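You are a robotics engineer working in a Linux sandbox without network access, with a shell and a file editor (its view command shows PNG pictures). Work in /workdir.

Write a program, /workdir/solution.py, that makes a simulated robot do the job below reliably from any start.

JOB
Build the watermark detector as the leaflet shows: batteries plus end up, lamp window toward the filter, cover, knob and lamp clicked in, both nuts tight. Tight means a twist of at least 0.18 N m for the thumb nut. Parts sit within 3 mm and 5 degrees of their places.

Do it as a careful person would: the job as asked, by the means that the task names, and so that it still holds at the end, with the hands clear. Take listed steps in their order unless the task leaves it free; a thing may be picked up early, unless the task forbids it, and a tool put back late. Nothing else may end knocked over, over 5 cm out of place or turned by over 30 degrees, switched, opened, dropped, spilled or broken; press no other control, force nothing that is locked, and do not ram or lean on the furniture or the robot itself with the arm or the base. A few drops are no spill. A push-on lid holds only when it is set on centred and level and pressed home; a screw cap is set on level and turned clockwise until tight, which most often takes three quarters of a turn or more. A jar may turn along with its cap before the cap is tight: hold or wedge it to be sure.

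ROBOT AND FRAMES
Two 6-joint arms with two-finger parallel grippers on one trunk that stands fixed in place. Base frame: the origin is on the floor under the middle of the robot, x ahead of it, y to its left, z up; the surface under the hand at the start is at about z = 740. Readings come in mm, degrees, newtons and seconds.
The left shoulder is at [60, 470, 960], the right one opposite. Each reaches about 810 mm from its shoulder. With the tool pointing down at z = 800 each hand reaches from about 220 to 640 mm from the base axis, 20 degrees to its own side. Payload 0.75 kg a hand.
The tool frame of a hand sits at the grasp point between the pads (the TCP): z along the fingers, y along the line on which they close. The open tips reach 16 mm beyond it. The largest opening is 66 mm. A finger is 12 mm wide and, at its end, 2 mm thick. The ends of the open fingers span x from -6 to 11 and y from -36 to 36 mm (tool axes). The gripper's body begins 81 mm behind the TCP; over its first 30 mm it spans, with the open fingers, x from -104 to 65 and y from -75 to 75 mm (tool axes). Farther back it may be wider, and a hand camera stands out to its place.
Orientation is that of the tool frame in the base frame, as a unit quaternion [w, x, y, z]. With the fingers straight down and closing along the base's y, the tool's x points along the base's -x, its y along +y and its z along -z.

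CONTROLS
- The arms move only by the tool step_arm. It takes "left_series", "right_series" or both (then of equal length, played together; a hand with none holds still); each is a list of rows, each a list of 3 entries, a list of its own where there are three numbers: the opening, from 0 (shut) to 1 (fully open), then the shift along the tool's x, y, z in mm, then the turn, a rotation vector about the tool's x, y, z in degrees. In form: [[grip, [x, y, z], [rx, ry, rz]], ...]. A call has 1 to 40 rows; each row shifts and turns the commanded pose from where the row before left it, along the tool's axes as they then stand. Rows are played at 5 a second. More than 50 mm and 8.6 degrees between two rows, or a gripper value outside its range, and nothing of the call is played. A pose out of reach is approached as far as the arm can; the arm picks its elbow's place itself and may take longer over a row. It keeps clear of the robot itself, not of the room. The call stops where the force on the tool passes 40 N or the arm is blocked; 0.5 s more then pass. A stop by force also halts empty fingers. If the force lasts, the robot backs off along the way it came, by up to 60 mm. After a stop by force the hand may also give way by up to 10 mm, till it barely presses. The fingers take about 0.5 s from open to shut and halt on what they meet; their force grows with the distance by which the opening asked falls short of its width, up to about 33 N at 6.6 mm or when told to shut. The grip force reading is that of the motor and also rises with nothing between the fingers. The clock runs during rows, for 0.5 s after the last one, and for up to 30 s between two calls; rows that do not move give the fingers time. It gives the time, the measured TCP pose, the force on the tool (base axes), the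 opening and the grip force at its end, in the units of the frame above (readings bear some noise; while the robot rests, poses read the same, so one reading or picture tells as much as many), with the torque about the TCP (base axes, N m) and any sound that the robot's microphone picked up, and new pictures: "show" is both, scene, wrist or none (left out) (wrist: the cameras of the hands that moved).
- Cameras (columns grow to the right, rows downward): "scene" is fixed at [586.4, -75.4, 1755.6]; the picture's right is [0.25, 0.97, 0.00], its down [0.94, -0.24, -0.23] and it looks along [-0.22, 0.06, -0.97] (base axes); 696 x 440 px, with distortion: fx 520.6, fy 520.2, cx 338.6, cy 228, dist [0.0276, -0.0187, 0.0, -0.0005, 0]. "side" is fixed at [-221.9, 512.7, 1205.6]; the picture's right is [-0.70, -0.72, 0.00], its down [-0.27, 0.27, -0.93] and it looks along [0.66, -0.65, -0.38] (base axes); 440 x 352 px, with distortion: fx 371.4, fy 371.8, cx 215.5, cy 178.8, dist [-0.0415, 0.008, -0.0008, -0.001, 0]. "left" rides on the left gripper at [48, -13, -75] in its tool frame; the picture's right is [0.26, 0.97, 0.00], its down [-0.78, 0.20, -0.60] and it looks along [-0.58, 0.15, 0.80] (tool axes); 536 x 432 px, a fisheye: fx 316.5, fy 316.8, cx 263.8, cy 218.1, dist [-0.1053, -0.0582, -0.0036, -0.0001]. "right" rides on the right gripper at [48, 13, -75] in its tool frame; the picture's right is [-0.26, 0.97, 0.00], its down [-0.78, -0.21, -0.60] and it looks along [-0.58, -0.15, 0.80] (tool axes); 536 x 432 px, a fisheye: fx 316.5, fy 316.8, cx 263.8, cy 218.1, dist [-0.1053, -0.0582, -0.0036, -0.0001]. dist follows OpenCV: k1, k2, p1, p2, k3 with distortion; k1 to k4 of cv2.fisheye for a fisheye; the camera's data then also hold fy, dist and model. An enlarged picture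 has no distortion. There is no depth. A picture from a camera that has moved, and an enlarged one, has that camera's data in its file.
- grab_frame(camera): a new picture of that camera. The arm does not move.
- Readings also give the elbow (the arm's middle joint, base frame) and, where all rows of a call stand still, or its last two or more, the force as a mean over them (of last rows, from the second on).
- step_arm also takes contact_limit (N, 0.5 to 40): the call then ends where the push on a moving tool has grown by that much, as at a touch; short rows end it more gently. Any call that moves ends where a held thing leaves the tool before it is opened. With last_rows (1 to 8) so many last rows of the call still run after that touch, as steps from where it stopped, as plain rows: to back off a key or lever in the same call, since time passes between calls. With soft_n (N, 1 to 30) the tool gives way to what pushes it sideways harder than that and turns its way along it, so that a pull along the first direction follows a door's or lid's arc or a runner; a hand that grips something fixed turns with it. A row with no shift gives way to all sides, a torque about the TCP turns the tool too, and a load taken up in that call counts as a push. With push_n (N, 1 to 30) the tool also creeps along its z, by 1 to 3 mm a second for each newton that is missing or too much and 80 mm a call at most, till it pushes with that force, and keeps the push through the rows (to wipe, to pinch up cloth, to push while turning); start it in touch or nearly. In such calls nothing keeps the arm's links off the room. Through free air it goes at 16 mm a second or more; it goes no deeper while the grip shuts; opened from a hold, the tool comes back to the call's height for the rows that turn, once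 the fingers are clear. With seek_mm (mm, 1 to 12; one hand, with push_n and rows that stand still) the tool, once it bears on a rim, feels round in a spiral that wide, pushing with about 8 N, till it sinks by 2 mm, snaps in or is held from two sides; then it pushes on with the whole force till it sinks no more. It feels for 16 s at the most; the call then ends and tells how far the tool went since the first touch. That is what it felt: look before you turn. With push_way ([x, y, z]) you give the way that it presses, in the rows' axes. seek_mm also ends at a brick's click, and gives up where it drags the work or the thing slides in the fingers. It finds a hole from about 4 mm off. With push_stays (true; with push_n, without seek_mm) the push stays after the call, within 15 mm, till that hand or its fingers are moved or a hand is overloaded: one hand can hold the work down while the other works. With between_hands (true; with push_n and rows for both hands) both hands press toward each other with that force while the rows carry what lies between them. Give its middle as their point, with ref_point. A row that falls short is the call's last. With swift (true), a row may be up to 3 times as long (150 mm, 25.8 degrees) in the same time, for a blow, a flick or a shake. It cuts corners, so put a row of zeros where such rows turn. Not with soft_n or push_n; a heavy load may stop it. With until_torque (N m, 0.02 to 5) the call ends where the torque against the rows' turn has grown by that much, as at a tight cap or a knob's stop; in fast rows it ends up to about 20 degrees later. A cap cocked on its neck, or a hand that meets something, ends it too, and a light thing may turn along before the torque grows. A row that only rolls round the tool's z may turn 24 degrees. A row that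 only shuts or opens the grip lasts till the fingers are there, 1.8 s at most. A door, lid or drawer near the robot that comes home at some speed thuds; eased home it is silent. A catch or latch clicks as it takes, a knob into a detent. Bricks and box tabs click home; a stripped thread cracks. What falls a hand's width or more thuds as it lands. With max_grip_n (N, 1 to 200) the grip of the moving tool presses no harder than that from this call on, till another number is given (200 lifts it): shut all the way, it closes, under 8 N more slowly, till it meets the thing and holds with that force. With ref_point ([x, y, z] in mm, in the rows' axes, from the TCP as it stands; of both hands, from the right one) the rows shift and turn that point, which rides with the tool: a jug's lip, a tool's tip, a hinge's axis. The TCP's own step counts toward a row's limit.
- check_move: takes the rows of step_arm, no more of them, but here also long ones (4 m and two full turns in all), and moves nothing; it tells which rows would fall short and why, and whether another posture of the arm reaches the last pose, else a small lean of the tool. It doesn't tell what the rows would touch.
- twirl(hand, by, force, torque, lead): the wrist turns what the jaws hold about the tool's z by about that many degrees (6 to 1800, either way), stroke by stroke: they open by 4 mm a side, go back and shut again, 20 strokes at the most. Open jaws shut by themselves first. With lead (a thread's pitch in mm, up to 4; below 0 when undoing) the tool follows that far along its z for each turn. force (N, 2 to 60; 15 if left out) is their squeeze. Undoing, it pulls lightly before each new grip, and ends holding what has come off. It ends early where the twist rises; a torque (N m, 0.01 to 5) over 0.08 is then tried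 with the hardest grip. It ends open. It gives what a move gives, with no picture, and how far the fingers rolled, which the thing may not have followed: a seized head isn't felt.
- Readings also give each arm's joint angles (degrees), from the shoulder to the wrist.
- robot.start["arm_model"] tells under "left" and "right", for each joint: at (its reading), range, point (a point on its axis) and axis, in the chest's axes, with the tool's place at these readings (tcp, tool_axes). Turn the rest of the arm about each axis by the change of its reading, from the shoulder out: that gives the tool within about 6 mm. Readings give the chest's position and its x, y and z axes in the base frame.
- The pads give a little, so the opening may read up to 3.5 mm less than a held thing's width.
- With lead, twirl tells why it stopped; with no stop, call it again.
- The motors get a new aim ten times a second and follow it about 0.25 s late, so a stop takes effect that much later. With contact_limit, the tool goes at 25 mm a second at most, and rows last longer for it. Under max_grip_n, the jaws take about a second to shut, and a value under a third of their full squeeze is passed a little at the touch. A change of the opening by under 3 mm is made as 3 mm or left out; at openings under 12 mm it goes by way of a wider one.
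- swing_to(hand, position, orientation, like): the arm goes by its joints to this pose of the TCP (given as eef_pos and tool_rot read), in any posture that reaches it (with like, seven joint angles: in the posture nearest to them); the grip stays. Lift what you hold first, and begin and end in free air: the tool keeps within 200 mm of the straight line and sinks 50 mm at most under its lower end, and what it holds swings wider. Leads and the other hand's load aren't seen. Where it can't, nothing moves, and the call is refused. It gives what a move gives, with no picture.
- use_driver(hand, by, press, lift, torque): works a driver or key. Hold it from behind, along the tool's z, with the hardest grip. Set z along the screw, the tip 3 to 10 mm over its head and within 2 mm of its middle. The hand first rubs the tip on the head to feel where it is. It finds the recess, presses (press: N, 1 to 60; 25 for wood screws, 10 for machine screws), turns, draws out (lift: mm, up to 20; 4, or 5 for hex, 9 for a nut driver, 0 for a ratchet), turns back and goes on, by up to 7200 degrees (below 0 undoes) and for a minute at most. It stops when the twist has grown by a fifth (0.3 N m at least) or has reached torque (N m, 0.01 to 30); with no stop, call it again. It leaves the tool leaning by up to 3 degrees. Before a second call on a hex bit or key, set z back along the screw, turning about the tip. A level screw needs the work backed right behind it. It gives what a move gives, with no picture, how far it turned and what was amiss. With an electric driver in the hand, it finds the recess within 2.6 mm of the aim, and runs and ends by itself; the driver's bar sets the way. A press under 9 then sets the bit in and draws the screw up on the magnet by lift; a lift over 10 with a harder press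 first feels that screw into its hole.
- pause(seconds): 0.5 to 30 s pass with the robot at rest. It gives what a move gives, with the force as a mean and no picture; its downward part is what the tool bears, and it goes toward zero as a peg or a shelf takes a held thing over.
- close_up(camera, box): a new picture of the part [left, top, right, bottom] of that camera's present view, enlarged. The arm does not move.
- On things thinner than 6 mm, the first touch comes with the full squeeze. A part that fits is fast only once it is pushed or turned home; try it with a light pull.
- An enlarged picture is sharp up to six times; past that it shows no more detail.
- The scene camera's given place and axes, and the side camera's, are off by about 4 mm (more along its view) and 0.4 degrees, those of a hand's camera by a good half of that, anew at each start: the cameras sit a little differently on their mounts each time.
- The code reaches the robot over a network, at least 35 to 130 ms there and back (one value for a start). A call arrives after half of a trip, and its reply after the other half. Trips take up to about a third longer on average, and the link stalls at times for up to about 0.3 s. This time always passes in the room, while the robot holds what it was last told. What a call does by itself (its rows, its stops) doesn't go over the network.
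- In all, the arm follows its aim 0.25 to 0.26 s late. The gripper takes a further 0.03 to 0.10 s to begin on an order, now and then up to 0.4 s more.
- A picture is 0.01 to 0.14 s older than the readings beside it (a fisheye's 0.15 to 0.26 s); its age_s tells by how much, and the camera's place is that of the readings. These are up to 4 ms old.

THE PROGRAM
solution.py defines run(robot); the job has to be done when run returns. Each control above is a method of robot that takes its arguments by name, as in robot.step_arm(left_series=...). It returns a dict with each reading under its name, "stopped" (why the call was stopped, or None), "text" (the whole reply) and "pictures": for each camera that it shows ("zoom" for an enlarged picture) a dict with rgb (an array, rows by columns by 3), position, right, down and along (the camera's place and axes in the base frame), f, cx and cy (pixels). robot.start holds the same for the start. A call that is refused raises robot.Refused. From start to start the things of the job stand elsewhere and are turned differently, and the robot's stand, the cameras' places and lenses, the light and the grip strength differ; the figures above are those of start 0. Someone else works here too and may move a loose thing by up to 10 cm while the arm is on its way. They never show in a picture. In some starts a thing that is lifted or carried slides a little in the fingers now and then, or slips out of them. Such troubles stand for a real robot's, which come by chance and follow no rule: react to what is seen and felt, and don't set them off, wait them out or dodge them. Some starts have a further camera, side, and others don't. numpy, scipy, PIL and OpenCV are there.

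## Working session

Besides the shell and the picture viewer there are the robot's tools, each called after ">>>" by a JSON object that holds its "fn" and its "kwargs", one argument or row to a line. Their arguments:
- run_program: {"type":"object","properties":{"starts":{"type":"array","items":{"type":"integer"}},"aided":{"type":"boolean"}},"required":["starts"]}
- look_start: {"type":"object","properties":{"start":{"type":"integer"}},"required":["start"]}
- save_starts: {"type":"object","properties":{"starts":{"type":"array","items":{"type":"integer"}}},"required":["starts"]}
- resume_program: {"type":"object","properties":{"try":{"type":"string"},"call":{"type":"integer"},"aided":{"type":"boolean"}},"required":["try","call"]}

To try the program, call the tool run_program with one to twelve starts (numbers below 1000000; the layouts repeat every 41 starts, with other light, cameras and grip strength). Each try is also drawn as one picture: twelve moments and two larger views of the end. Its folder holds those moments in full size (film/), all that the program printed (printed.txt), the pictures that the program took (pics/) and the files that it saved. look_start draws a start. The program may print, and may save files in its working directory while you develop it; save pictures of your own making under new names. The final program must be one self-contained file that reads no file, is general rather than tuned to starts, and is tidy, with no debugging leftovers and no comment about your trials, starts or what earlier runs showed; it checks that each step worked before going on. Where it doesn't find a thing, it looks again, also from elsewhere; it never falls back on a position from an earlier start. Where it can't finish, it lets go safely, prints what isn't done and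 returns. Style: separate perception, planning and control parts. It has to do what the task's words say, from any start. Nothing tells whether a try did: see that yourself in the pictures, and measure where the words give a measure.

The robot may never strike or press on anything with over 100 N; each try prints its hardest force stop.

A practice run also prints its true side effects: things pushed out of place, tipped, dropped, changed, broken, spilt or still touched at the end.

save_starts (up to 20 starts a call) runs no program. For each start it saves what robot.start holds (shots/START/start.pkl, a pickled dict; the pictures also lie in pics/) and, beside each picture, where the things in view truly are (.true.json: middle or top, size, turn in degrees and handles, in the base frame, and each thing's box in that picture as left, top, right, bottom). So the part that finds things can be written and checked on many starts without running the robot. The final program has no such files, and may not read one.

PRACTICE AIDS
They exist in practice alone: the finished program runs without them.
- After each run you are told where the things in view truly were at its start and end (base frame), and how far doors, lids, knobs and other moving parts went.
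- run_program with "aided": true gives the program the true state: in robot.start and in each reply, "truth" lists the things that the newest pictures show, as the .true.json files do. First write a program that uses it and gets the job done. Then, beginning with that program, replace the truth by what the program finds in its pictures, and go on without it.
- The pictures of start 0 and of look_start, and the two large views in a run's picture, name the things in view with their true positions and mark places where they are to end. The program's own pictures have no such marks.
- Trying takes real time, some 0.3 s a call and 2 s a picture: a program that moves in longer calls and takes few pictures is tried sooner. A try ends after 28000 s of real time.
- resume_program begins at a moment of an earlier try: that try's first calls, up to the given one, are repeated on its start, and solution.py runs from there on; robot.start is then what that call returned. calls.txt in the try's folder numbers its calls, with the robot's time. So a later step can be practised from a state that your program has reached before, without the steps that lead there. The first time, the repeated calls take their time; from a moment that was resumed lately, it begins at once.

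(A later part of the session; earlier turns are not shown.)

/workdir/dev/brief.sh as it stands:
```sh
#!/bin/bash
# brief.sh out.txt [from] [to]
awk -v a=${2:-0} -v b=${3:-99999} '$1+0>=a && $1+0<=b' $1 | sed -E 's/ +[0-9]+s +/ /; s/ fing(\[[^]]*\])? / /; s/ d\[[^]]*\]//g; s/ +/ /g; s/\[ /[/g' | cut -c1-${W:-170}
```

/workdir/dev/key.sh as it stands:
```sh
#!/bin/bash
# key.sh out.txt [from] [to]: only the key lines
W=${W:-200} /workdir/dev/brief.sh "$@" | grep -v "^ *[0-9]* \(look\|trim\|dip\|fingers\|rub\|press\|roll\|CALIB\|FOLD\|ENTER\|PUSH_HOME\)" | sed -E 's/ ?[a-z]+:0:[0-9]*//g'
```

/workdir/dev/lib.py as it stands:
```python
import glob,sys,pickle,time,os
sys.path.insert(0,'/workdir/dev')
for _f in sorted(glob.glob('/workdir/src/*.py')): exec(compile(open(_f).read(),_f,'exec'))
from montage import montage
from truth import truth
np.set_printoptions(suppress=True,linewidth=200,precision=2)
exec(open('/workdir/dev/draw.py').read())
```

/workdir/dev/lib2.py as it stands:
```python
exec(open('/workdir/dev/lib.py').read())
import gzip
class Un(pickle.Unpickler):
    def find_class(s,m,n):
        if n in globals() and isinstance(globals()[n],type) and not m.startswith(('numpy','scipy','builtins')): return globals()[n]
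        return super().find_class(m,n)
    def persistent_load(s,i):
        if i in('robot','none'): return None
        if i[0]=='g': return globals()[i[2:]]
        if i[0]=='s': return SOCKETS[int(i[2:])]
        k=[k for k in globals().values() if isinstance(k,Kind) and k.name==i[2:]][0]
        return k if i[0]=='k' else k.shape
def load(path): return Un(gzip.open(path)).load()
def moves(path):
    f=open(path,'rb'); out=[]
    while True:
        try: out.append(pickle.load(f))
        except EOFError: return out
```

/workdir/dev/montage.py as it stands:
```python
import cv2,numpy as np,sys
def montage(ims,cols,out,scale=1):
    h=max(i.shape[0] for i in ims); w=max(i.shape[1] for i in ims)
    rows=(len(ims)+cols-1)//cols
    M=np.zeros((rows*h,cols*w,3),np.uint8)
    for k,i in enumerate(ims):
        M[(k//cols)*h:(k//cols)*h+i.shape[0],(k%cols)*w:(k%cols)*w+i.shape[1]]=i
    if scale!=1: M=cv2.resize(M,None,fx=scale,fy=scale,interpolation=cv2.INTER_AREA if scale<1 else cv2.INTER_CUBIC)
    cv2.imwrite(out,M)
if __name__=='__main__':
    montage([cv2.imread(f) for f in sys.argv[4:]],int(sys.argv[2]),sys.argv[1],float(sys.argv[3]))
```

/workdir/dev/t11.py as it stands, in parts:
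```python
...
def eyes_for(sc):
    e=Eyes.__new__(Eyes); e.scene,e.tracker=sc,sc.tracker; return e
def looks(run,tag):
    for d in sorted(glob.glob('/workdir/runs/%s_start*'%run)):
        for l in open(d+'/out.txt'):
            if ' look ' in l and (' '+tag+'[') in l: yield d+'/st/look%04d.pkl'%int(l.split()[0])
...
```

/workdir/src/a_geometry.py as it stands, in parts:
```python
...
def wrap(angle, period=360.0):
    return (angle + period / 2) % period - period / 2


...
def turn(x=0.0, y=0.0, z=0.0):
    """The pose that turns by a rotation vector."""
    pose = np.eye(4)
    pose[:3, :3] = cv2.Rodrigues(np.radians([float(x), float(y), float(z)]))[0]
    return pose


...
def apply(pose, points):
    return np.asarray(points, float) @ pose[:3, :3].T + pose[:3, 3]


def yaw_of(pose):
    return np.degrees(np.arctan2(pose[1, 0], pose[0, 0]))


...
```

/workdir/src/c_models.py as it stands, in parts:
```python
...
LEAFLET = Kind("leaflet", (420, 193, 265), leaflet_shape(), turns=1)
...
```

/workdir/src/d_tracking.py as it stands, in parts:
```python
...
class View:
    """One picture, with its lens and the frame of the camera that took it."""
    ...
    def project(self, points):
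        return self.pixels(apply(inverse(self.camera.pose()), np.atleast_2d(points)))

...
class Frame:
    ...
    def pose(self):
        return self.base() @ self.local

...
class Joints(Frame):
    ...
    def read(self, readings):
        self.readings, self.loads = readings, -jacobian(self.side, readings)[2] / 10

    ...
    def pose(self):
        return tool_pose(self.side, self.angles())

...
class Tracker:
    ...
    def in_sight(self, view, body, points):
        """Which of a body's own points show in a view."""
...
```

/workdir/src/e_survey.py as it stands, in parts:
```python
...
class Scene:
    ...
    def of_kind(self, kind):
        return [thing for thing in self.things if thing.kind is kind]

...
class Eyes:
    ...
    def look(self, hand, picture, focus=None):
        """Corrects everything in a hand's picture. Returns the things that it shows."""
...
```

>>> {"fn": "run_program", "kwargs": {
  "starts": [24,25,26,27,28,29,30,31],
  "aided": true
}}

```text
start 24: the program ran to its end; ended at 458 s after 281 calls; force stops 0; side effects: none; picture: runs/025_start24/film.png
truly, at the start (base frame, mm): detector case middle [505.0, 20.0, 792.0], turned -90.0 degrees; anvil plate middle [317.0, -6.0, 746.0], turned -71.0 degrees; stamp carrier middle [364.0, -235.0, 745.0], turned -13.0 degrees; acrylic block middle [334.0, -129.0, 754.0], turned 123.0 degrees; pressure bridge middle [538.0, -183.0, 744.0], turned -14.0 degrees; battery middle [517.0, 215.0, 765.0], turned 10.0 degrees; battery middle [604.0, 103.0, 765.0], turned 141.0 degrees; orange filter middle [639.0, 305.0, 775.0], turned -67.0 degrees; thumb nut middle [524.0, 159.0, 747.0], turned -15.0 degrees; thumb nut middle [312.0, 161.0, 747.0], turned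 150.0 degrees; battery cover middle [490.0, 301.0, 760.0], turned -98.0 degrees; plug-in lamp middle [391.0, 53.0, 766.0], turned -71.0 degrees; dimmer knob middle [579.0, -102.0, 748.0], turned 168.0 degrees; detector leaflet middle [774.0, -95.0, 873.0], turned -84.0 degrees; title plate middle [450.0, 465.0, 754.0], turned -90.0 degrees
truly, at the end (base frame, mm): detector case middle [351.0, 45.0, 792.0], turned -89.0 degrees; anvil plate middle [413.0, 221.0, 746.0], turned -30.0 degrees; stamp carrier middle [364.0, -235.0, 745.0], turned -13.0 degrees; acrylic block middle [334.0, -129.0, 754.0], turned 123.0 degrees; pressure bridge middle [538.0, -183.0, 744.0], turned -14.0 degrees; battery middle [517.0, 215.0, 765.0], turned 10.0 degrees; battery middle [604.0, 103.0, 765.0], turned 141.0 degrees; orange filter middle [371.0, 24.0, 789.0], turned -88.0 degrees; thumb nut middle [524.0, 159.0, 747.0], turned -15.0 degrees; thumb nut middle [312.0, 161.0, 747.0], turned 150.0 degrees; battery cover middle [490.0, 301.0, 760.0], turned -98.0 degrees; plug-in lamp middle [387.0, 316.0, 766.0], turned -30.0 degrees; dimmer knob middle [312.0, 110.0, 781.0], turned 126.0 degrees
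trouble: spilt
trouble: spilt
not done: fitting the battery, fitting the battery, fitting the battery cover, fitting the anvil plate, fitting the stamp carrier, fitting the acrylic block, fitting the plug-in lamp, fitting the pressure bridge, fitting the thumb nut, fitting the thumb nut, tightening the nuts

start 25: the program ran to its end; ended at 669 s after 438 calls; force stops 0; side effects: none; picture: runs/025_start25/film.png
truly, at the start (base frame, mm): detector case middle [455.0, 70.0, 792.0], turned -90.0 degrees; anvil plate middle [324.0, -159.0, 746.0], turned -34.0 degrees; stamp carrier middle [555.0, -230.0, 745.0], turned -92.0 degrees; acrylic block middle [435.0, -83.0, 754.0], turned 59.0 degrees; pressure bridge middle [558.0, -38.0, 744.0], turned -88.0 degrees; battery middle [577.0, 116.0, 765.0], turned 35.0 degrees; battery middle [510.0, 222.0, 765.0], turned 153.0 degrees; orange filter middle [636.0, 274.0, 775.0], turned -66.0 degrees; thumb nut middle [351.0, 152.0, 747.0], turned -1.0 degrees; thumb nut middle [305.0, 220.0, 747.0], turned -135.0 degrees; battery cover middle [675.0, 393.0, 760.0], turned 178.0 degrees; plug-in lamp middle [415.0, 321.0, 766.0], turned 170.0 degrees; dimmer knob middle [341.0, -20.0, 748.0], turned -13.0 degrees; title plate middle [400.0, 515.0, 754.0], turned -90.0 degrees; cover rack middle [445.0, 515.0, 745.0], turned -90.0 degrees; album cover middle [485.0, 515.0, 753.0], turned -90.0 degrees
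truly, at the end (base frame, mm): detector case middle [431.0, 101.0, 792.0], turned -91.0 degrees; anvil plate middle [324.0, -159.0, 746.0], turned -34.0 degrees; stamp carrier middle [555.0, -230.0, 745.0], turned -92.0 degrees; acrylic block middle [435.0, -83.0, 754.0], turned 59.0 degrees; pressure bridge middle [558.0, -38.0, 744.0], turned -88.0 degrees; battery middle [439.0, 166.0, 783.0], turned 27.0 degrees; battery middle [469.0, 165.0, 783.0], turned 171.0 degrees; orange filter middle [636.0, 274.0, 775.0], turned -66.0 degrees; thumb nut middle [299.0, 69.0, 747.0], turned -15.0 degrees; thumb nut middle [305.0, 220.0, 747.0], turned -135.0 degrees; battery cover middle [675.0, 393.0, 760.0], turned 178.0 degrees; plug-in lamp middle [472.0, 78.0, 784.0], turned -91.0 degrees; dimmer knob middle [341.0, -20.0, 748.0], turned -13.0 degrees
trouble: the plug-in lamp is not where it was
trouble: spilt
trouble: stopped in row 7 (left hand): the held thing left the tool; the commanded pose is now the measured one
trouble: spilt
not done: fitting the dimmer knob, fitting the battery cover, fitting the anvil plate, fitting the stamp carrier, fitting the acrylic block, fitting the orange filter, fitting the pressure bridge, fitting the thumb nut, fitting the thumb nut, tightening the nuts

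start 26: the program ran to its end; ended at 369 s after 240 calls; force stops 0; side effects: none; picture: runs/025_start26/film.png
truly, at the start (base frame, mm): detector case middle [545.0, 30.0, 792.0], turned -168.0 degrees; anvil plate middle [345.0, -141.0, 746.0], turned -15.0 degrees; stamp carrier middle [436.0, -91.0, 745.0], turned -172.0 degrees; acrylic block middle [425.0, -282.0, 754.0], turned 135.0 degrees; pressure bridge middle [564.0, -130.0, 744.0], turned -111.0 degrees; battery middle [438.0, 218.0, 765.0], turned -163.0 degrees; battery middle [359.0, 45.0, 765.0], turned 134.0 degrees; orange filter middle [510.0, 253.0, 775.0], turned -78.0 degrees; thumb nut middle [385.0, 321.0, 747.0], turned -121.0 degrees; thumb nut middle [414.0, -199.0, 747.0], turned 151.0 degrees; battery cover middle [611.0, 179.0, 760.0], turned 145.0 degrees; plug-in lamp middle [668.0, 322.0, 766.0], turned 87.0 degrees; dimmer knob middle [566.0, 299.0, 748.0], turned 109.0 degrees; orange album leaf middle [393.0, 645.0, 753.0], turned -90.0 degrees; red album leaf middle [480.0, 645.0, 753.0], turned -90.0 degrees; leaf rack middle [480.0, 645.0, 745.0], turned -90.0 degrees
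truly, at the end (base frame, mm): detector case middle [395.0, 113.0, 792.0], turned -166.0 degrees; anvil plate middle [345.0, -141.0, 746.0], turned -15.0 degrees; stamp carrier middle [436.0, -91.0, 745.0], turned -172.0 degrees; acrylic block middle [425.0, -282.0, 754.0], turned 135.0 degrees; pressure bridge middle [564.0, -130.0, 744.0], turned -111.0 degrees; battery middle [438.0, 218.0, 765.0], turned -163.0 degrees; battery middle [372.0, 234.0, 765.0], turned 164.0 degrees; orange filter middle [379.0, 89.0, 789.0], turned -165.0 degrees; thumb nut middle [385.0, 321.0, 747.0], turned -121.0 degrees; thumb nut middle [414.0, -199.0, 747.0], turned 151.0 degrees; battery cover middle [358.0, 416.0, 760.0], turned 76.0 degrees; plug-in lamp middle [668.0, 322.0, 766.0], turned 87.0 degrees; dimmer knob middle [566.0, 299.0, 748.0], turned 109.0 degrees
trouble: spilt
trouble: spilt
not done: fitting the battery, fitting the battery, fitting the dimmer knob, fitting the battery cover, fitting the anvil plate, fitting the stamp carrier, fitting the acrylic block, fitting the plug-in lamp, fitting the pressure bridge, fitting the thumb nut, fitting the thumb nut, tightening the nuts

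start 27: the program ran to its end; ended at 1428 s after 1107 calls; force stops 0; side effects: none; picture: runs/025_start27/film.png
truly, at the start (base frame, mm): detector case middle [485.0, -40.0, 792.0], turned 178.0 degrees; anvil plate middle [391.0, -202.0, 746.0], turned 161.0 degrees; stamp carrier middle [430.0, -277.0, 745.0], turned 162.0 degrees; acrylic block middle [499.0, 78.0, 754.0], turned -101.0 degrees; pressure bridge middle [649.0, -202.0, 744.0], turned 169.0 degrees; battery middle [452.0, 232.0, 765.0], turned 73.0 degrees; battery middle [306.0, 24.0, 765.0], turned 166.0 degrees; orange filter middle [547.0, 301.0, 775.0], turned -103.0 degrees; thumb nut middle [532.0, -199.0, 747.0], turned 107.0 degrees; thumb nut middle [471.0, -176.0, 747.0], turned 127.0 degrees; battery cover middle [363.0, 230.0, 760.0], turned 36.0 degrees; plug-in lamp middle [358.0, 2.0, 766.0], turned -69.0 degrees; dimmer knob middle [274.0, 65.0, 748.0], turned -180.0 degrees; filter stand middle [547.0, 301.0, 748.0], turned -103.0 degrees; detector leaflet middle [744.0, 78.0, 873.0], turned -79.0 degrees
truly, at the end (base frame, mm): detector case middle [330.0, -25.0, 792.0], turned 177.0 degrees; anvil plate middle [391.0, -202.0, 746.0], turned 161.0 degrees; stamp carrier middle [474.0, -279.0, 745.0], turned -150.0 degrees; acrylic block middle [499.0, 78.0, 754.0], turned -101.0 degrees; pressure bridge middle [649.0, -202.0, 744.0], turned 169.0 degrees; battery middle [452.0, 232.0, 765.0], turned 73.0 degrees; battery middle [378.0, 105.0, 765.0], turned -179.0 degrees; orange filter middle [308.0, -44.0, 789.0], turned 178.0 degrees; thumb nut middle [532.0, -199.0, 747.0], turned 107.0 degrees; thumb nut middle [471.0, -176.0,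 747.0], turned 127.0 degrees; battery cover middle [363.0, 230.0, 760.0], turned 36.0 degrees; plug-in lamp middle [307.0, 140.0, 766.0], turned -60.0 degrees; dimmer knob middle [319.0, -160.0, 748.0], turned 158.0 degrees
trouble: spilt
trouble: the stamp carrier cannot be taken as it must be held
trouble: the stamp carrier cannot be taken as it must be held
trouble: the stamp carrier cannot be taken as it must be held
trouble: the stamp carrier cannot be taken as it must be held
trouble: the stamp carrier cannot be taken as it must be held
not done: fitting the battery, fitting the battery, fitting the dimmer knob, fitting the battery cover, fitting the anvil plate, fitting the stamp carrier, fitting the acrylic block, fitting the plug-in lamp, fitting the pressure bridge, fitting the thumb nut, fitting the thumb nut, tightening the nuts

start 28: the program ran to its end; ended at 453 s after 296 calls; force stops 0; side effects: none; picture: runs/025_start28/film.png
truly, at the start (base frame, mm): detector case middle [462.0, 53.0, 792.0], turned -84.0 degrees; anvil plate middle [560.0, -186.0, 746.0], turned -76.0 degrees; stamp carrier middle [524.0, -279.0, 745.0], turned -127.0 degrees; acrylic block middle [380.0, -169.0, 754.0], turned -109.0 degrees; pressure bridge middle [398.0, -284.0, 744.0], turned 106.0 degrees; battery middle [301.0, 247.0, 765.0], turned 13.0 degrees; battery middle [600.0, 72.0, 765.0], turned 106.0 degrees; orange filter middle [579.0, 177.0, 775.0], turned -69.0 degrees; thumb nut middle [293.0, -177.0, 747.0], turned -176.0 degrees; thumb nut middle [497.0, -104.0, 747.0], turned 90.0 degrees; battery cover middle [380.0, 222.0, 760.0], turned 120.0 degrees; plug-in lamp middle [349.0, 88.0, 766.0], turned 83.0 degrees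; dimmer knob middle [296.0, -67.0, 748.0], turned 136.0 degrees; filter stand middle [579.0, 177.0, 748.0], turned -69.0 degrees; title plate middle [400.0, 415.0, 754.0], turned -90.0 degrees; cover rack middle [445.0, 415.0, 745.0], turned -90.0 degrees
truly, at the end (base frame, mm): detector case middle [316.0, 20.0, 792.0], turned -83.0 degrees; anvil plate middle [560.0, -186.0, 746.0], turned -76.0 degrees; stamp carrier middle [524.0, -279.0, 745.0], turned -127.0 degrees; acrylic block middle [380.0, -169.0, 754.0], turned -109.0 degrees; pressure bridge middle [398.0, -284.0, 744.0], turned 106.0 degrees; battery middle [301.0, 247.0, 765.0], turned 13.0 degrees; battery middle [600.0, 72.0, 765.0], turned 106.0 degrees; orange filter middle [340.0, 0.0, 789.0], turned 97.0 degrees; thumb nut middle [300.0, 38.0, 844.0], turned 83.0 degrees; thumb nut middle [310.0, -46.0, 844.0], turned -84.0 degrees; battery cover middle [380.0, 222.0, 760.0], turned 120.0 degrees; plug-in lamp middle [486.0, 229.0, 766.0], turned 149.0 degrees; dimmer knob middle [459.0, -199.0, 748.0], turned 104.0 degrees; title plate middle [400.0, 415.0, 754.0], turned -90.0 degrees
trouble: spilt
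trouble: spilt
not done: fitting the battery, fitting the battery, fitting the dimmer knob, fitting the battery cover, fitting the anvil plate, fitting the stamp carrier, fitting the acrylic block, fitting the plug-in lamp, fitting the pressure bridge, tightening the nuts

start 29: the program ran to its end; ended at 1011 s after 714 calls; force stops 0; side effects: none; picture: runs/025_start29/film.png
truly, at the start (base frame, mm): detector case middle [497.0, -147.0, 792.0], turned 154.0 degrees; anvil plate middle [297.0, -168.0, 746.0], turned 122.0 degrees; stamp carrier middle [314.0, -263.0, 745.0], turned -106.0 degrees; acrylic block middle [548.0, -340.0, 754.0], turned -51.0 degrees; pressure bridge middle [353.0, -382.0, 744.0], turned -82.0 degrees; battery middle [358.0, -10.0, 765.0], turned 35.0 degrees; battery middle [479.0, 30.0, 765.0], turned -104.0 degrees; orange filter middle [480.0, 212.0, 775.0], turned -60.0 degrees; thumb nut middle [268.0, 160.0, 747.0], turned 168.0 degrees; thumb nut middle [377.0, 81.0, 747.0], turned 134.0 degrees; battery cover middle [336.0, 192.0, 760.0], turned 50.0 degrees; plug-in lamp middle [318.0, 106.0, 766.0], turned -28.0 degrees; dimmer knob middle [478.0, 113.0, 748.0], turned -54.0 degrees; filter stand middle [480.0, 212.0, 748.0], turned -60.0 degrees; title plate middle [400.0, 365.0, 754.0], turned -90.0 degrees; cover rack middle [445.0, 365.0, 745.0], turned -90.0 degrees
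truly, at the end (base frame, mm): detector case middle [465.0, -170.0, 792.0], turned 154.0 degrees; anvil plate middle [297.0, -168.0, 746.0], turned 122.0 degrees; stamp carrier middle [314.0, -263.0, 745.0], turned -106.0 degrees; acrylic block middle [466.0, -324.0, 754.0], turned -165.0 degrees; pressure bridge middle [353.0, -382.0, 744.0], turned -82.0 degrees; battery middle [358.0, -10.0, 765.0], turned 35.0 degrees; battery middle [479.0, 30.0, 765.0], turned -104.0 degrees; orange filter middle [438.0, -178.0, 789.0], turned -26.0 degrees; thumb nut middle [268.0, 160.0, 747.0], turned 168.0 degrees; thumb nut middle [377.0, 81.0, 747.0], turned 134.0 degrees; battery cover middle [336.0, 192.0, 760.0], turned 50.0 degrees; plug-in lamp middle [318.0, 106.0, 766.0], turned -28.0 degrees; dimmer knob middle [478.0, 113.0, 748.0], turned -54.0 degrees; title plate middle [400.0, 365.0, 754.0], turned -90.0 degrees
trouble: spilt
trouble: spilt
trouble: the acrylic block cannot be taken as it must be held
trouble: the acrylic block is not where it was
trouble: the acrylic block cannot be taken as it must be held
trouble: the acrylic block cannot be taken as it must be held
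not done: fitting the battery, fitting the battery, fitting the dimmer knob, fitting the battery cover, fitting the anvil plate, fitting the stamp carrier, fitting the acrylic block, fitting the plug-in lamp, fitting the pressure bridge, fitting the thumb nut, fitting the thumb nut, tightening the nuts

start 30: the program ran to its end; ended at 600 s after 337 calls; force stops 0; side effects: none; picture: runs/025_start30/film.png
truly, at the start (base frame, mm): detector case middle [470.0, -65.0, 792.0], turned -5.0 degrees; anvil plate middle [366.0, -200.0, 746.0], turned 179.0 degrees; stamp carrier middle [502.0, -364.0, 745.0], turned 58.0 degrees; acrylic block middle [312.0, -31.0, 754.0], turned 100.0 degrees; pressure bridge middle [609.0, -197.0, 744.0], turned -93.0 degrees; battery middle [617.0, -60.0, 765.0], turned 61.0 degrees; battery middle [305.0, 76.0, 765.0], turned 171.0 degrees; orange filter middle [517.0, 109.0, 775.0], turned -98.0 degrees; thumb nut middle [369.0, 111.0, 747.0], turned 61.0 degrees; thumb nut middle [495.0, -187.0, 747.0], turned 41.0 degrees; battery cover middle [428.0, 250.0, 760.0], turned -146.0 degrees; plug-in lamp middle [714.0, 231.0, 766.0], turned -65.0 degrees; dimmer knob middle [437.0, 99.0, 748.0], turned 34.0 degrees; filter stand middle [517.0, 109.0, 748.0], turned -98.0 degrees; title plate middle [450.0, 365.0, 754.0], turned -90.0 degrees; cover rack middle [495.0, 365.0, 745.0], turned -90.0 degrees
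truly, at the end (base frame, mm): detector case middle [408.0, -92.0, 792.0], turned -5.0 degrees; anvil plate middle [366.0, -200.0, 746.0], turned 179.0 degrees; stamp carrier middle [502.0, -364.0, 745.0], turned 58.0 degrees; acrylic block middle [430.0, -292.0, 754.0], turned 30.0 degrees; pressure bridge middle [609.0, -197.0, 744.0], turned -93.0 degrees; battery middle [617.0, -60.0, 765.0], turned 61.0 degrees; battery middle [305.0, 76.0, 765.0], turned 171.0 degrees; orange filter middle [432.0, -74.0, 789.0], turned -5.0 degrees; thumb nut middle [369.0, 111.0, 747.0], turned 61.0 degrees; thumb nut middle [495.0, -187.0, 747.0], turned 41.0 degrees; battery cover middle [428.0, 250.0, 760.0], turned -146.0 degrees; plug-in lamp middle [714.0, 231.0, 766.0], turned -65.0 degrees; dimmer knob middle [339.0, -125.0, 780.0], turned 15.0 degrees
trouble: the acrylic block is not where it was
trouble: spilt
trouble: spilt
trouble: the dimmer knob is not where it was
trouble: the dimmer knob is not where it was
not done: fitting the battery, fitting the battery, fitting the battery cover, fitting the anvil plate, fitting the stamp carrier, fitting the acrylic block, fitting the plug-in lamp, fitting the pressure bridge, fitting the thumb nut, fitting the thumb nut, tightening the nuts

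start 31: the program ran to its end; ended at 778 s after 408 calls; force stops 0; side effects: none; picture: runs/025_start31/film.png
truly, at the start (base frame, mm): detector case middle [439.0, 45.0, 792.0], turned 40.0 degrees; anvil plate middle [222.0, -25.0, 746.0], turned 135.0 degrees; stamp carrier middle [238.0, -153.0, 745.0], turned 63.0 degrees; acrylic block middle [311.0, -156.0, 754.0], turned 84.0 degrees; pressure bridge middle [449.0, -218.0, 744.0], turned -84.0 degrees; battery middle [315.0, 273.0, 765.0], turned 59.0 degrees; battery middle [435.0, 190.0, 765.0], turned 147.0 degrees; orange filter middle [512.0, 353.0, 775.0], turned -62.0 degrees; thumb nut middle [315.0, -232.0, 747.0], turned 27.0 degrees; thumb nut middle [342.0, 206.0, 747.0], turned -14.0 degrees; battery cover middle [288.0, 367.0, 760.0], turned 146.0 degrees; plug-in lamp middle [405.0, 324.0, 766.0], turned -60.0 degrees; dimmer knob middle [519.0, 441.0, 748.0], turned -103.0 degrees; filter stand middle [512.0, 353.0, 748.0], turned -62.0 degrees; title plate middle [350.0, 515.0, 754.0], turned -90.0 degrees; cover rack middle [395.0, 515.0, 745.0], turned -90.0 degrees
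truly, at the end (base frame, mm): detector case middle [404.0, 54.0, 792.0], turned 40.0 degrees; anvil plate middle [222.0, -25.0, 746.0], turned 135.0 degrees; stamp carrier middle [238.0, -153.0, 745.0], turned 63.0 degrees; acrylic block middle [311.0, -156.0, 754.0], turned 84.0 degrees; pressure bridge middle [449.0, -218.0, 744.0], turned -84.0 degrees; battery middle [315.0, 273.0, 765.0], turned 59.0 degrees; battery middle [435.0, 190.0, 765.0], turned 147.0 degrees; orange filter middle [512.0, 353.0, 775.0], turned -62.0 degrees; thumb nut middle [398.0, 31.0, 843.0], turned -87.0 degrees; thumb nut middle [462.0, 84.0, 844.0], turned -17.0 degrees; battery cover middle [288.0, 367.0, 760.0], turned 146.0 degrees; plug-in lamp middle [394.0, 101.0, 784.0], turned 40.0 degrees; dimmer knob middle [519.0, 441.0, 748.0], turned -103.0 degrees
trouble: spilt
trouble: there is no room for the thumb nut
trouble: the thumb nut is not where it was
trouble: spilt
not done: fitting the battery, fitting the battery, fitting the dimmer knob, fitting the battery cover, fitting the anvil plate, fitting the stamp carrier, fitting the acrylic block, fitting the orange filter, fitting the pressure bridge, tightening the nuts
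```

```bash
cd /workdir; for s in 24 25 26 27 28 29 30 31; do echo == $s; W=130 dev/key.sh runs/025_start$s/out.txt | awk '/SPILT/{p=1} p' | grep "SPILT\|RECOV\|FAIL\| survey.*ODD \[(" | sed -E 's/ODD //; s/\.0//g' | awk '/SPILT/{n=0} {if(n++<2||/RECOV|FAIL/)print}' | tr '\n' ';'; echo; done; echo; W=120 dev/key.sh runs/025_start27/out.txt | awk '/RECOVERED/{p=1} p' | grep -v "TAKE\|SET_DOWN" | head -8;  W=140 dev/key.sh runs/025_start29/out.txt | awk '/SPILT acr/{p=1} p' | grep -v "TAKE\|SET_DOWN" | head -18
```

```text
== 24
 122 SPILT dimmer knob; 183 RECOVERED dimmer knob; 196 SPILT orange filter; 207 survey filte:2:12 [('orang; 278 RECOVERED orange filter;
== 25
 106 SPILT plug-in lamp; 279 RECOVERED plug-in lamp; 326 SPILT battery; 342 survey MISSING ['batte'] [(; 435 RECOVERED battery;
== 26
 89 SPILT orange filter; 150 RECOVERED orange filter; 171 SPILT battery cover; 237 RECOVERED battery cover;
== 27
 145 SPILT orange filter; 193 RECOVERED orange filter;1104 FAILED stamp carrier;
== 28
 114 SPILT orange filter; 175 RECOVERED orange filter; 194 SPILT thumb nut; 207 survey MISSING ['nut'] [('; 293 RECOVERED thumb nut;
== 29
 62 SPILT orange filter; 143 RECOVERED orange filter; 159 SPILT acrylic block; 711 FAILED acrylic block;
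== 30
 107 SPILT orange filter; 204 RECOVERED orange filter; 225 SPILT dimmer knob; 239 survey MISSING ['knob'] [('; 334 RECOVERED dimmer knob;
== 31
 65 SPILT thumb nut; 220 survey nut:2:2 [('thumb; 310 RECOVERED thumb nut; 333 SPILT plug-in lamp; 405 RECOVERED plug-in lamp;

 193 RECOVERED orange filter
 193 MAKE_ROOM
 193 RELOCATE right carri w44 lean0 direct0 carri
 221 MAKE_ROOM
 221 RELOCATE right carri w44 lean0 direct0 carri
 249 MAKE_ROOM
 249 RELOCATE right carri w44 lean0 direct0 carri
 273 MAKE_ROOM
 159 SPILT acrylic block
 159 FREE_HAND right
 160 lose block [545.56 -333.26 807.87]
 161 SURVEY
 168 adopt block 0.97 tilt 0 z 754
 168 survey ODD []
 168 MAKE_ROOM
 168 RELOCATE right block w44 lean0 direct0 block
 194 MAKE_ROOM
 194 RELOCATE right block w44 lean0 direct0 block
 218 MAKE_ROOM
 218 RELOCATE right block w44 lean0 direct0 block
 241 MAKE_ROOM
 241 RELOCATE right block w44 lean0 direct0 block
 264 MAKE_ROOM
 264 RELOCATE right block w44 lean0 direct0 block
 287 MAKE_ROOM
 287 RELOCATE right block w44 lean0 direct0 block
```

```bash
cd /workdir; k(){ W=150 dev/key.sh runs/025_start$1/out.txt $2 $3 | grep -v "TAKE\|SET_DOWN\|FREE_HAND\|SURVEY\|FIT \|SEARCH\|survey ODD \[\]" | sed -E 's/\.0//g' | tr '\n' ';'; echo; echo; }; k 31 65 250; k 30 225 310;  k 25 106 250; k 30 30 70; k 24 122 165
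```

```text
 65 SPILT thumb nut; 66 lose nut [351.36 2161 866.49]; 77 adopt nut 0.88 tilt 0 z 747; 77 survey ODD [('thumb nut', [321; 77 INSPECT nut -180; 81 orient nut way 1 True; 81 RELOCATE right nut w27 lean0 direct0 nut; 159 RELOCATE left nut w27 lean52 direct0 nut; 188 RELOCATE left nut w27 lean54 direct0 nut; 201 LET_DOWN left; 208 lose nut [375.5 237.92 750.27]; 208 TROUBLE there is no room for the thumb nut; 220 adopt nut 0.68 tilt 90 z 754; 220 survey nut:2:2 ODD [('thumb nut', [372, 239; 224 adopt nut 0.61 leaning tilt 95 z 767; 224 seek nut:2:18 ODD [('thumb nut', [372, 239,; 224 INSPECT nut 131.9340421118643; 227 INSPECT nut -48659578881357; 230 RELOCATE left nut w27 lean90 direct0 nut; 233 orient nut way 4 True; 233 TROUBLE the thumb nut is not where it was; 245 survey nut:4:3 ODD [('thumb nut', [372, 239; 245 RELOCATE left nut w27 lean54 direct0 nut;

 225 SPILT dimmer knob; 226 lose knob [363.54 -126.99 811.26]; 239 survey MISSING ['knob'] ODD [('orange filter', [432; 243 seek MISSING ['knob'] ODD [('orange filter', [432; 248 adopt knob 0.69 leaning tilt 27 z 778; 248 seek ODD [('orange filter', [432, -74.; 248 INSPECT knob -180; 253 INSPECT knob 0; 259 orient knob way 0 True; 259 TROUBLE the dimmer knob is not where it was; 271 survey ODD [('orange filter', [432, -7; 275 TROUBLE the dimmer knob is not where it was; 287 lose knob [367.53 -1313 791.78]; 289 survey MISSING ['knob'] ODD [('orange filter', [432; 293 adopt knob 0.62 tilt 0 z 780; 293 seek ODD [('orange filter', [432, -74; 293 INSPECT knob -180; 296 orient knob way 0 True;

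 106 SPILT plug-in lamp; 107 lose lamp [408.31 339.42 823.54]; 122 adopt lamp 0.90 tilt 90 z 750; 122 survey lamp:2:4 ODD [('plug-in lamp', [3; 126 adopt lamp 0.90 tilt 90 z 750; 126 seek lamp:2:4 ODD [('plug-in lamp', [391; 126 INSPECT lamp -180; 129 orient lamp way 2 False; 129 INSPECT lamp 0; 132 orient lamp way 2 False; 132 RELOCATE left lamp w40 lean90 direct0 lamp; 135 orient lamp way 2 False; 139 orient lamp way 2 False; 144 orient lamp way 2 False; 148 orient lamp way 2 False; 156 orient lamp way 2 False; 156 INSPECT lamp -180; 159 orient lamp way 2 False; 159 INSPECT lamp 0; 162 orient lamp way 2 False; 162 RELOCATE left lamp w40 lean54 direct0 lamp; 165 orient lamp way 2 False; 169 orient lamp way 2 False; 174 orient lamp way 2 False; 178 orient lamp way 0 False; 186 orient lamp way 0 False; 186 INSPECT lamp -119.65317867150577; 189 orient lamp way 1 True; 189 RELOCATE left lamp w20 lean36 direct0 lamp; 214 RELOCATE left lamp w20 lean46 direct0 lamp;

 32 MAKE_ROOM; 32 RELOCATE left block w44 lean0 direct0 None ; 37 lose block [313.25 -30.93 7544]; 37 TROUBLE the acrylic block is not where it was; 50 MAKE_ROOM; 50 RELOCATE right block w44 lean0 direct0 None ;

 122 SPILT dimmer knob; 123 lose knob [592.17 -104.83 870.58]; 134 adopt knob 0.94 tilt 0 z 748; 134 INSPECT knob -180; 138 orient knob way 0 True;
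```

```bash
cd /workdir; W=110 dev/brief.sh runs/025_start31/out.txt 81 159 | awk '{print $1,$2,$3,$4,$5,$6,$7,$8}' | grep -v "trim\|fingers" | tr '\n' ';' | cut -c1-2500; echo; W=250 dev/brief.sh runs/025_start30/out.txt 37 50; python3 - <<'E'
exec(open('/workdir/dev/lib2.py').read())
sc,hand,f,p,T=load('/workdir/runs/025_start30/st/look0037.pkl'); print([x['centre'] for x in T if 'block' in x['name']])
E
```

```text
81 orient nut way 1 True  ;81 look l case[0.94] seen2 nut[0.71, 0.85, 0.85,;81 RELOCATE right nut w27 lean0 direct0 nut;81 TAKE right nut w27 lean0 direct0 ;86 look r case[0.96] seen2 nut[0.94]  ;90 look r case[0.96] seen2 nut[0.95]  ;92 dip 1.6 moved [-0.78 -0.6 -1.89] F;96 look r case[0.0, 0.0] seen1 nut[0.94] ;97 SET_DOWN right nut None   ;100 look r case[1.0] seen2 nut[1.0]  ;102 dip 4.0 moved [-0.2 0. -1.93] F;103 dip 4.0 moved [0.24 0.48 -0.09] F;108 look r case[0.99] seen2 nut[0.98]  ;108 TAKE left nut w27 lean0 direct1 ;113 look l case[0.92] seen2 nut[0.98]  ;117 look l case[0.99] seen2 nut[0.97]  ;118 dip 1.7 moved [0.62 -0.98 -0.12] F;119 dip 1.5 moved [0.09 0.83 -1.91] F;124 look l case[0.97] seen2 nut[1.0]  ;125 ENTER left nut [-20. -14. 91.] ;128 look l case[0.93] seen2 nut[1.0] incase[-19.4 -16.3;131 look l case[0.96] seen2 nut[0.98] incase[-19.4 -13.7;140 dip 13.2 moved [-0.08 2.06 -8.77] F;142 look l case[0.95] seen2 nut[0.96] incase[-18.6 -13.3;143 rub nut moved [-0.15 -2.51 -1.63] F;144 dip 2.7 moved [-0. 0. -0.38] F;146 look l case[0.94] seen2 nut[0.94] incase[-20.6 -15.;146 PUSH_HOME left nut [-20. -14. 97.] ;148 dip 4.0 moved [-0.17 0.06 -1.01] F;149 dip 4.0 moved [0.09 0.01 0. ];152 look l case[0.98] seen2 nut[0.96] incase[-20. -14.6;153 dip 3.0 moved [0.19 0.1 0. ];154 roll 119 of 120 False T 0.03;159 look l case[0.93] seen2 nut[0.92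] incase[-20.5 -14.3;159 FIT nut     ;159 RELOCATE left nut w27 lean52 direct0 nut;159 TAKE left nut w27 lean52 direct0 ;

 37 look l case[0.98] seen1 block[0.0, 0.0, 0.0]
 37 lose block [313.25 -30.93 754.04]
 37 TROUBLE the acrylic block is not where it was
 37 FREE_HAND left
 39 SURVEY
 50 survey bridg:0:2 plate:0:0 batte:0:3 nut:0:3 batte:0:3 filte:0:3 cover:0:4 knob:0:3 nut:0:2 carri:0:2 lamp:0:5 block:0:1 ODD []
 50 MAKE_ROOM
 50 RELOCATE right block w44 lean0 direct0 None 
 50 TAKE right block w44 lean0 direct0
[[315.0, -85.0, 754.0]]
```

```bash
cd /workdir; ls view pics | head -60 | tr '\n' ' '; ls runs | head -5; ls runs/001*/pics 2>/dev/null | head -30 | tr '\n' ' '; python3 - <<'E'
import json,glob
f=sorted(glob.glob('/workdir/shots/0/pics/*scene*.true.json'))[0]; T=json.load(open(f)); T=T if isinstance(T,list) else list(T.values())[0]
for x in T:
    if any(k in x['name'] for k in('carrier','lamp')): print(x)
E
```

```text
pics:  view: a.jpg a.png m.jpg m.png m2.png m3.png s50.png s78.png seek0014.png seek0016.png seek0021.png seek0023.png 003_start1
004_start9
005_start0
006_start0
006_start11Traceback (most recent call last):
  File "<stdin>", line 3, in <module>
TypeError: 'float' object is not iterable
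```

```bash
cd /workdir; head -c 900 shots/0/pics/*scene*.true.json | tr -d ' \n'; echo; python3 - <<'E'
exec(open('/workdir/dev/t11.py').read().split("if __name__")[0])
# best hand view of the leaflet, rectified; plus carrier tops
best=[]
for path in sorted(glob.glob('/workdir/runs/022_start*/st/look00[0-9][0-9].pkl')):
    sc,hand,f,p,T=load(path); L=sc.of_kind(LEAFLET)
    if not L: continue
    v=View(p,hand.camera); pts=np.array([(x,135*h-1,265*h) for x in(-170,-100,-30,30,100,170) for h in(.3,.5,.7)])
    s=sc.tracker.in_sight(v,L[0],pts).mean(); d=np.linalg.norm(apply(L[0].pose(),pts).mean(0)-hand.camera.pose()[:3,3]); best.append((s,-d,path))
print(sorted(best)[-3:])
ims=[]; last=None
for path in looks('022','carri'):
    if path[:-16]==last: continue
    sc,hand,f,p,T=load(path)
    if f.parent is not hand: continue
    eyes_for(sc).look(hand,p,f); v=View(p,hand.camera); last=path[:-16]
    x,y=np.meshgrid(np.arange(-30,30,.25),np.arange(25,-25,-.25)); px=v.project(apply(f.pose(),np.c_[x.ravel(),y.ravel(),0*x.ravel()+10])).reshape(*x.shape,2)
    ims.append(cv2.remap(p['rgb'],px.astype(np.float32),None,cv2.INTER_CUBIC)[...,::-1])
cv2.imwrite('/workdir/view/m.jpg',np.hstack(ims[:5]))
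E
ls runs/003_start1/pics runs/004_start9/pics runs/005_start0/pics 2>/dev/null | grep -c zoom
```

```text
{"time_s":0.0,"things":[{"name":"detectorcase","centre":[446.0,-25.0,792.0],"size":[184.0,120.0,104.0],"yaw":-88.0,"tilt":0,"foot_top_z":[740.0,844.0],"box":[291,230,401,318]},{"name":"anvilplate","centre":[342.0,-177.0,746.0],"size":[54.0,44.0,12.0],"yaw":-68.0,"tilt":0,"foot_top_z":[740.0,752.0],"box":[240,225,276,259]},{"name":"stampcarrier","centre":[292.0,-88.0,745.0],"size":[54.0,44.0,10.0],"yaw":142.0,"tilt":0,"foot_top_z":[740.0,750.0],"box":[280,192,312,225]},{"name":"acrylicblock","centre":[326.0,-274.0,754.0],"size":[54.0,44.0,28.0],"yaw":118.0,"tilt":0,"foot_top_z":[740.0,768.0],"box":[187,227,226,264]},{"name":"pressurebridge","centre":[440.0,-302.0,744.0],"size":[106.0,44.0,9.0],"yaw":84.0,"tilt":0,"foot_top_z":[740.0,749.0],"box":[176,291,234,322]},{"name":
[(np.float64(0.8333333333333334), np.float64(-416.75177983525856), '/workdir/runs/022_start10/st/look0075.pkl'), (np.float64(1.0), np.float64(-547.6058698227139), '/workdir/runs/022_start16/st/look0014.pkl'), (np.float64(1.0), np.float64(-488.9917153530699), '/workdir/runs/022_start17/st/look0024.pkl')]
76Traceback (most recent call last):
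  File "<stdin>", line 15, in <module>
  File "/workdir/src/e_survey.py", line 452, in look
    if not focus.oriented and focus.parent is not scene.case:
           ^^^^^^^^^^^^^^
AttributeError: 'Thing' object has no attribute 'oriented'
```

View /workdir/view/m.jpg

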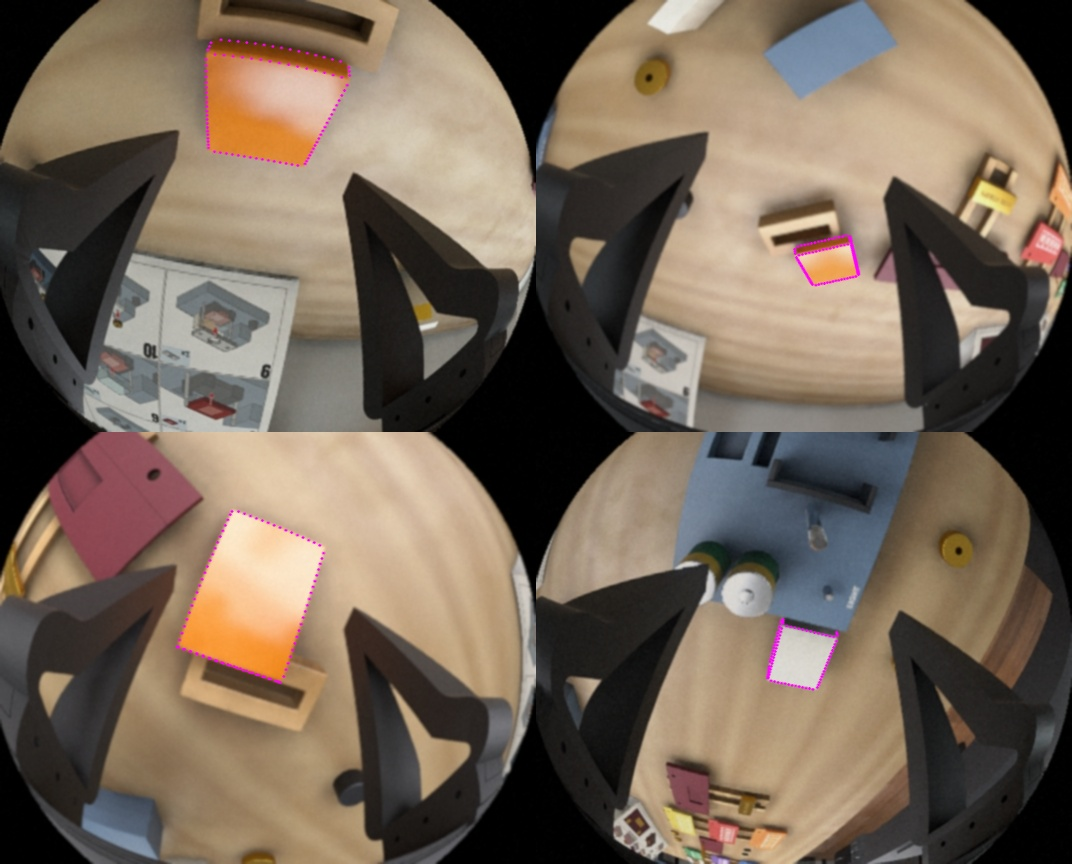

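```bash
cd /workdir; echo "Thing.oriented=True" >> dev/lib2.py; python3 - <<'E'
exec(open('/workdir/dev/t11.py').read().split("if __name__")[0])
ims=[]; last=None
for path in looks('022','carri'):
    if path[:-16]==last: continue
    sc,hand,f,p,T=load(path)
    if f.parent is not hand: continue
    eyes_for(sc).look(hand,p,f); v=View(p,hand.camera); last=path[:-16]
    t=[x for x in T if 'carrier' in x['name']][0]; pose=f.pose()@turn(z=180*(abs(wrap(t['yaw']-yaw_of(f.pose())))>90))
    x,y=np.meshgrid(np.arange(-30,30,.25),np.arange(25,-25,-.25)); px=v.project(apply(pose,np.c_[x.ravel(),y.ravel(),0*x.ravel()+10])).reshape(*x.shape,2)
    ims.append(cv2.remap(p['rgb'],px.astype(np.float32),None,cv2.INTER_CUBIC)[...,::-1])
cv2.imwrite('/workdir/view/m.jpg',np.hstack(ims[:5]))
E
ls -d runs/00[0-5]*; for d in runs/00[0-4]*; do echo $d; ls $d/pics | grep png | head -14 | tr '\n' ' '; ls $d; done; find . -iname "*leaf*" | head
```

```text
runs/003_start1
runs/004_start9
runs/005_start0
runs/003_start1
000_left.png 000_right.png 000_scene.png 000_side.png 001_zoom.png 002_zoom.png 003_zoom.png 004_zoom.png 005_zoom.png 006_zoom.png calls.txt
film
film.png
pics
printed.txt
solution.py
runs/004_start9
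000_left.png 000_right.png 000_scene.png 000_side.png pics
```

```bash
cd /workdir; cp view/m.jpg view/a.jpg; python3 dev/montage.py view/m.jpg 2 1 runs/003_start1/pics/00[1-6]_zoom.png
```

```text
(no output)
```

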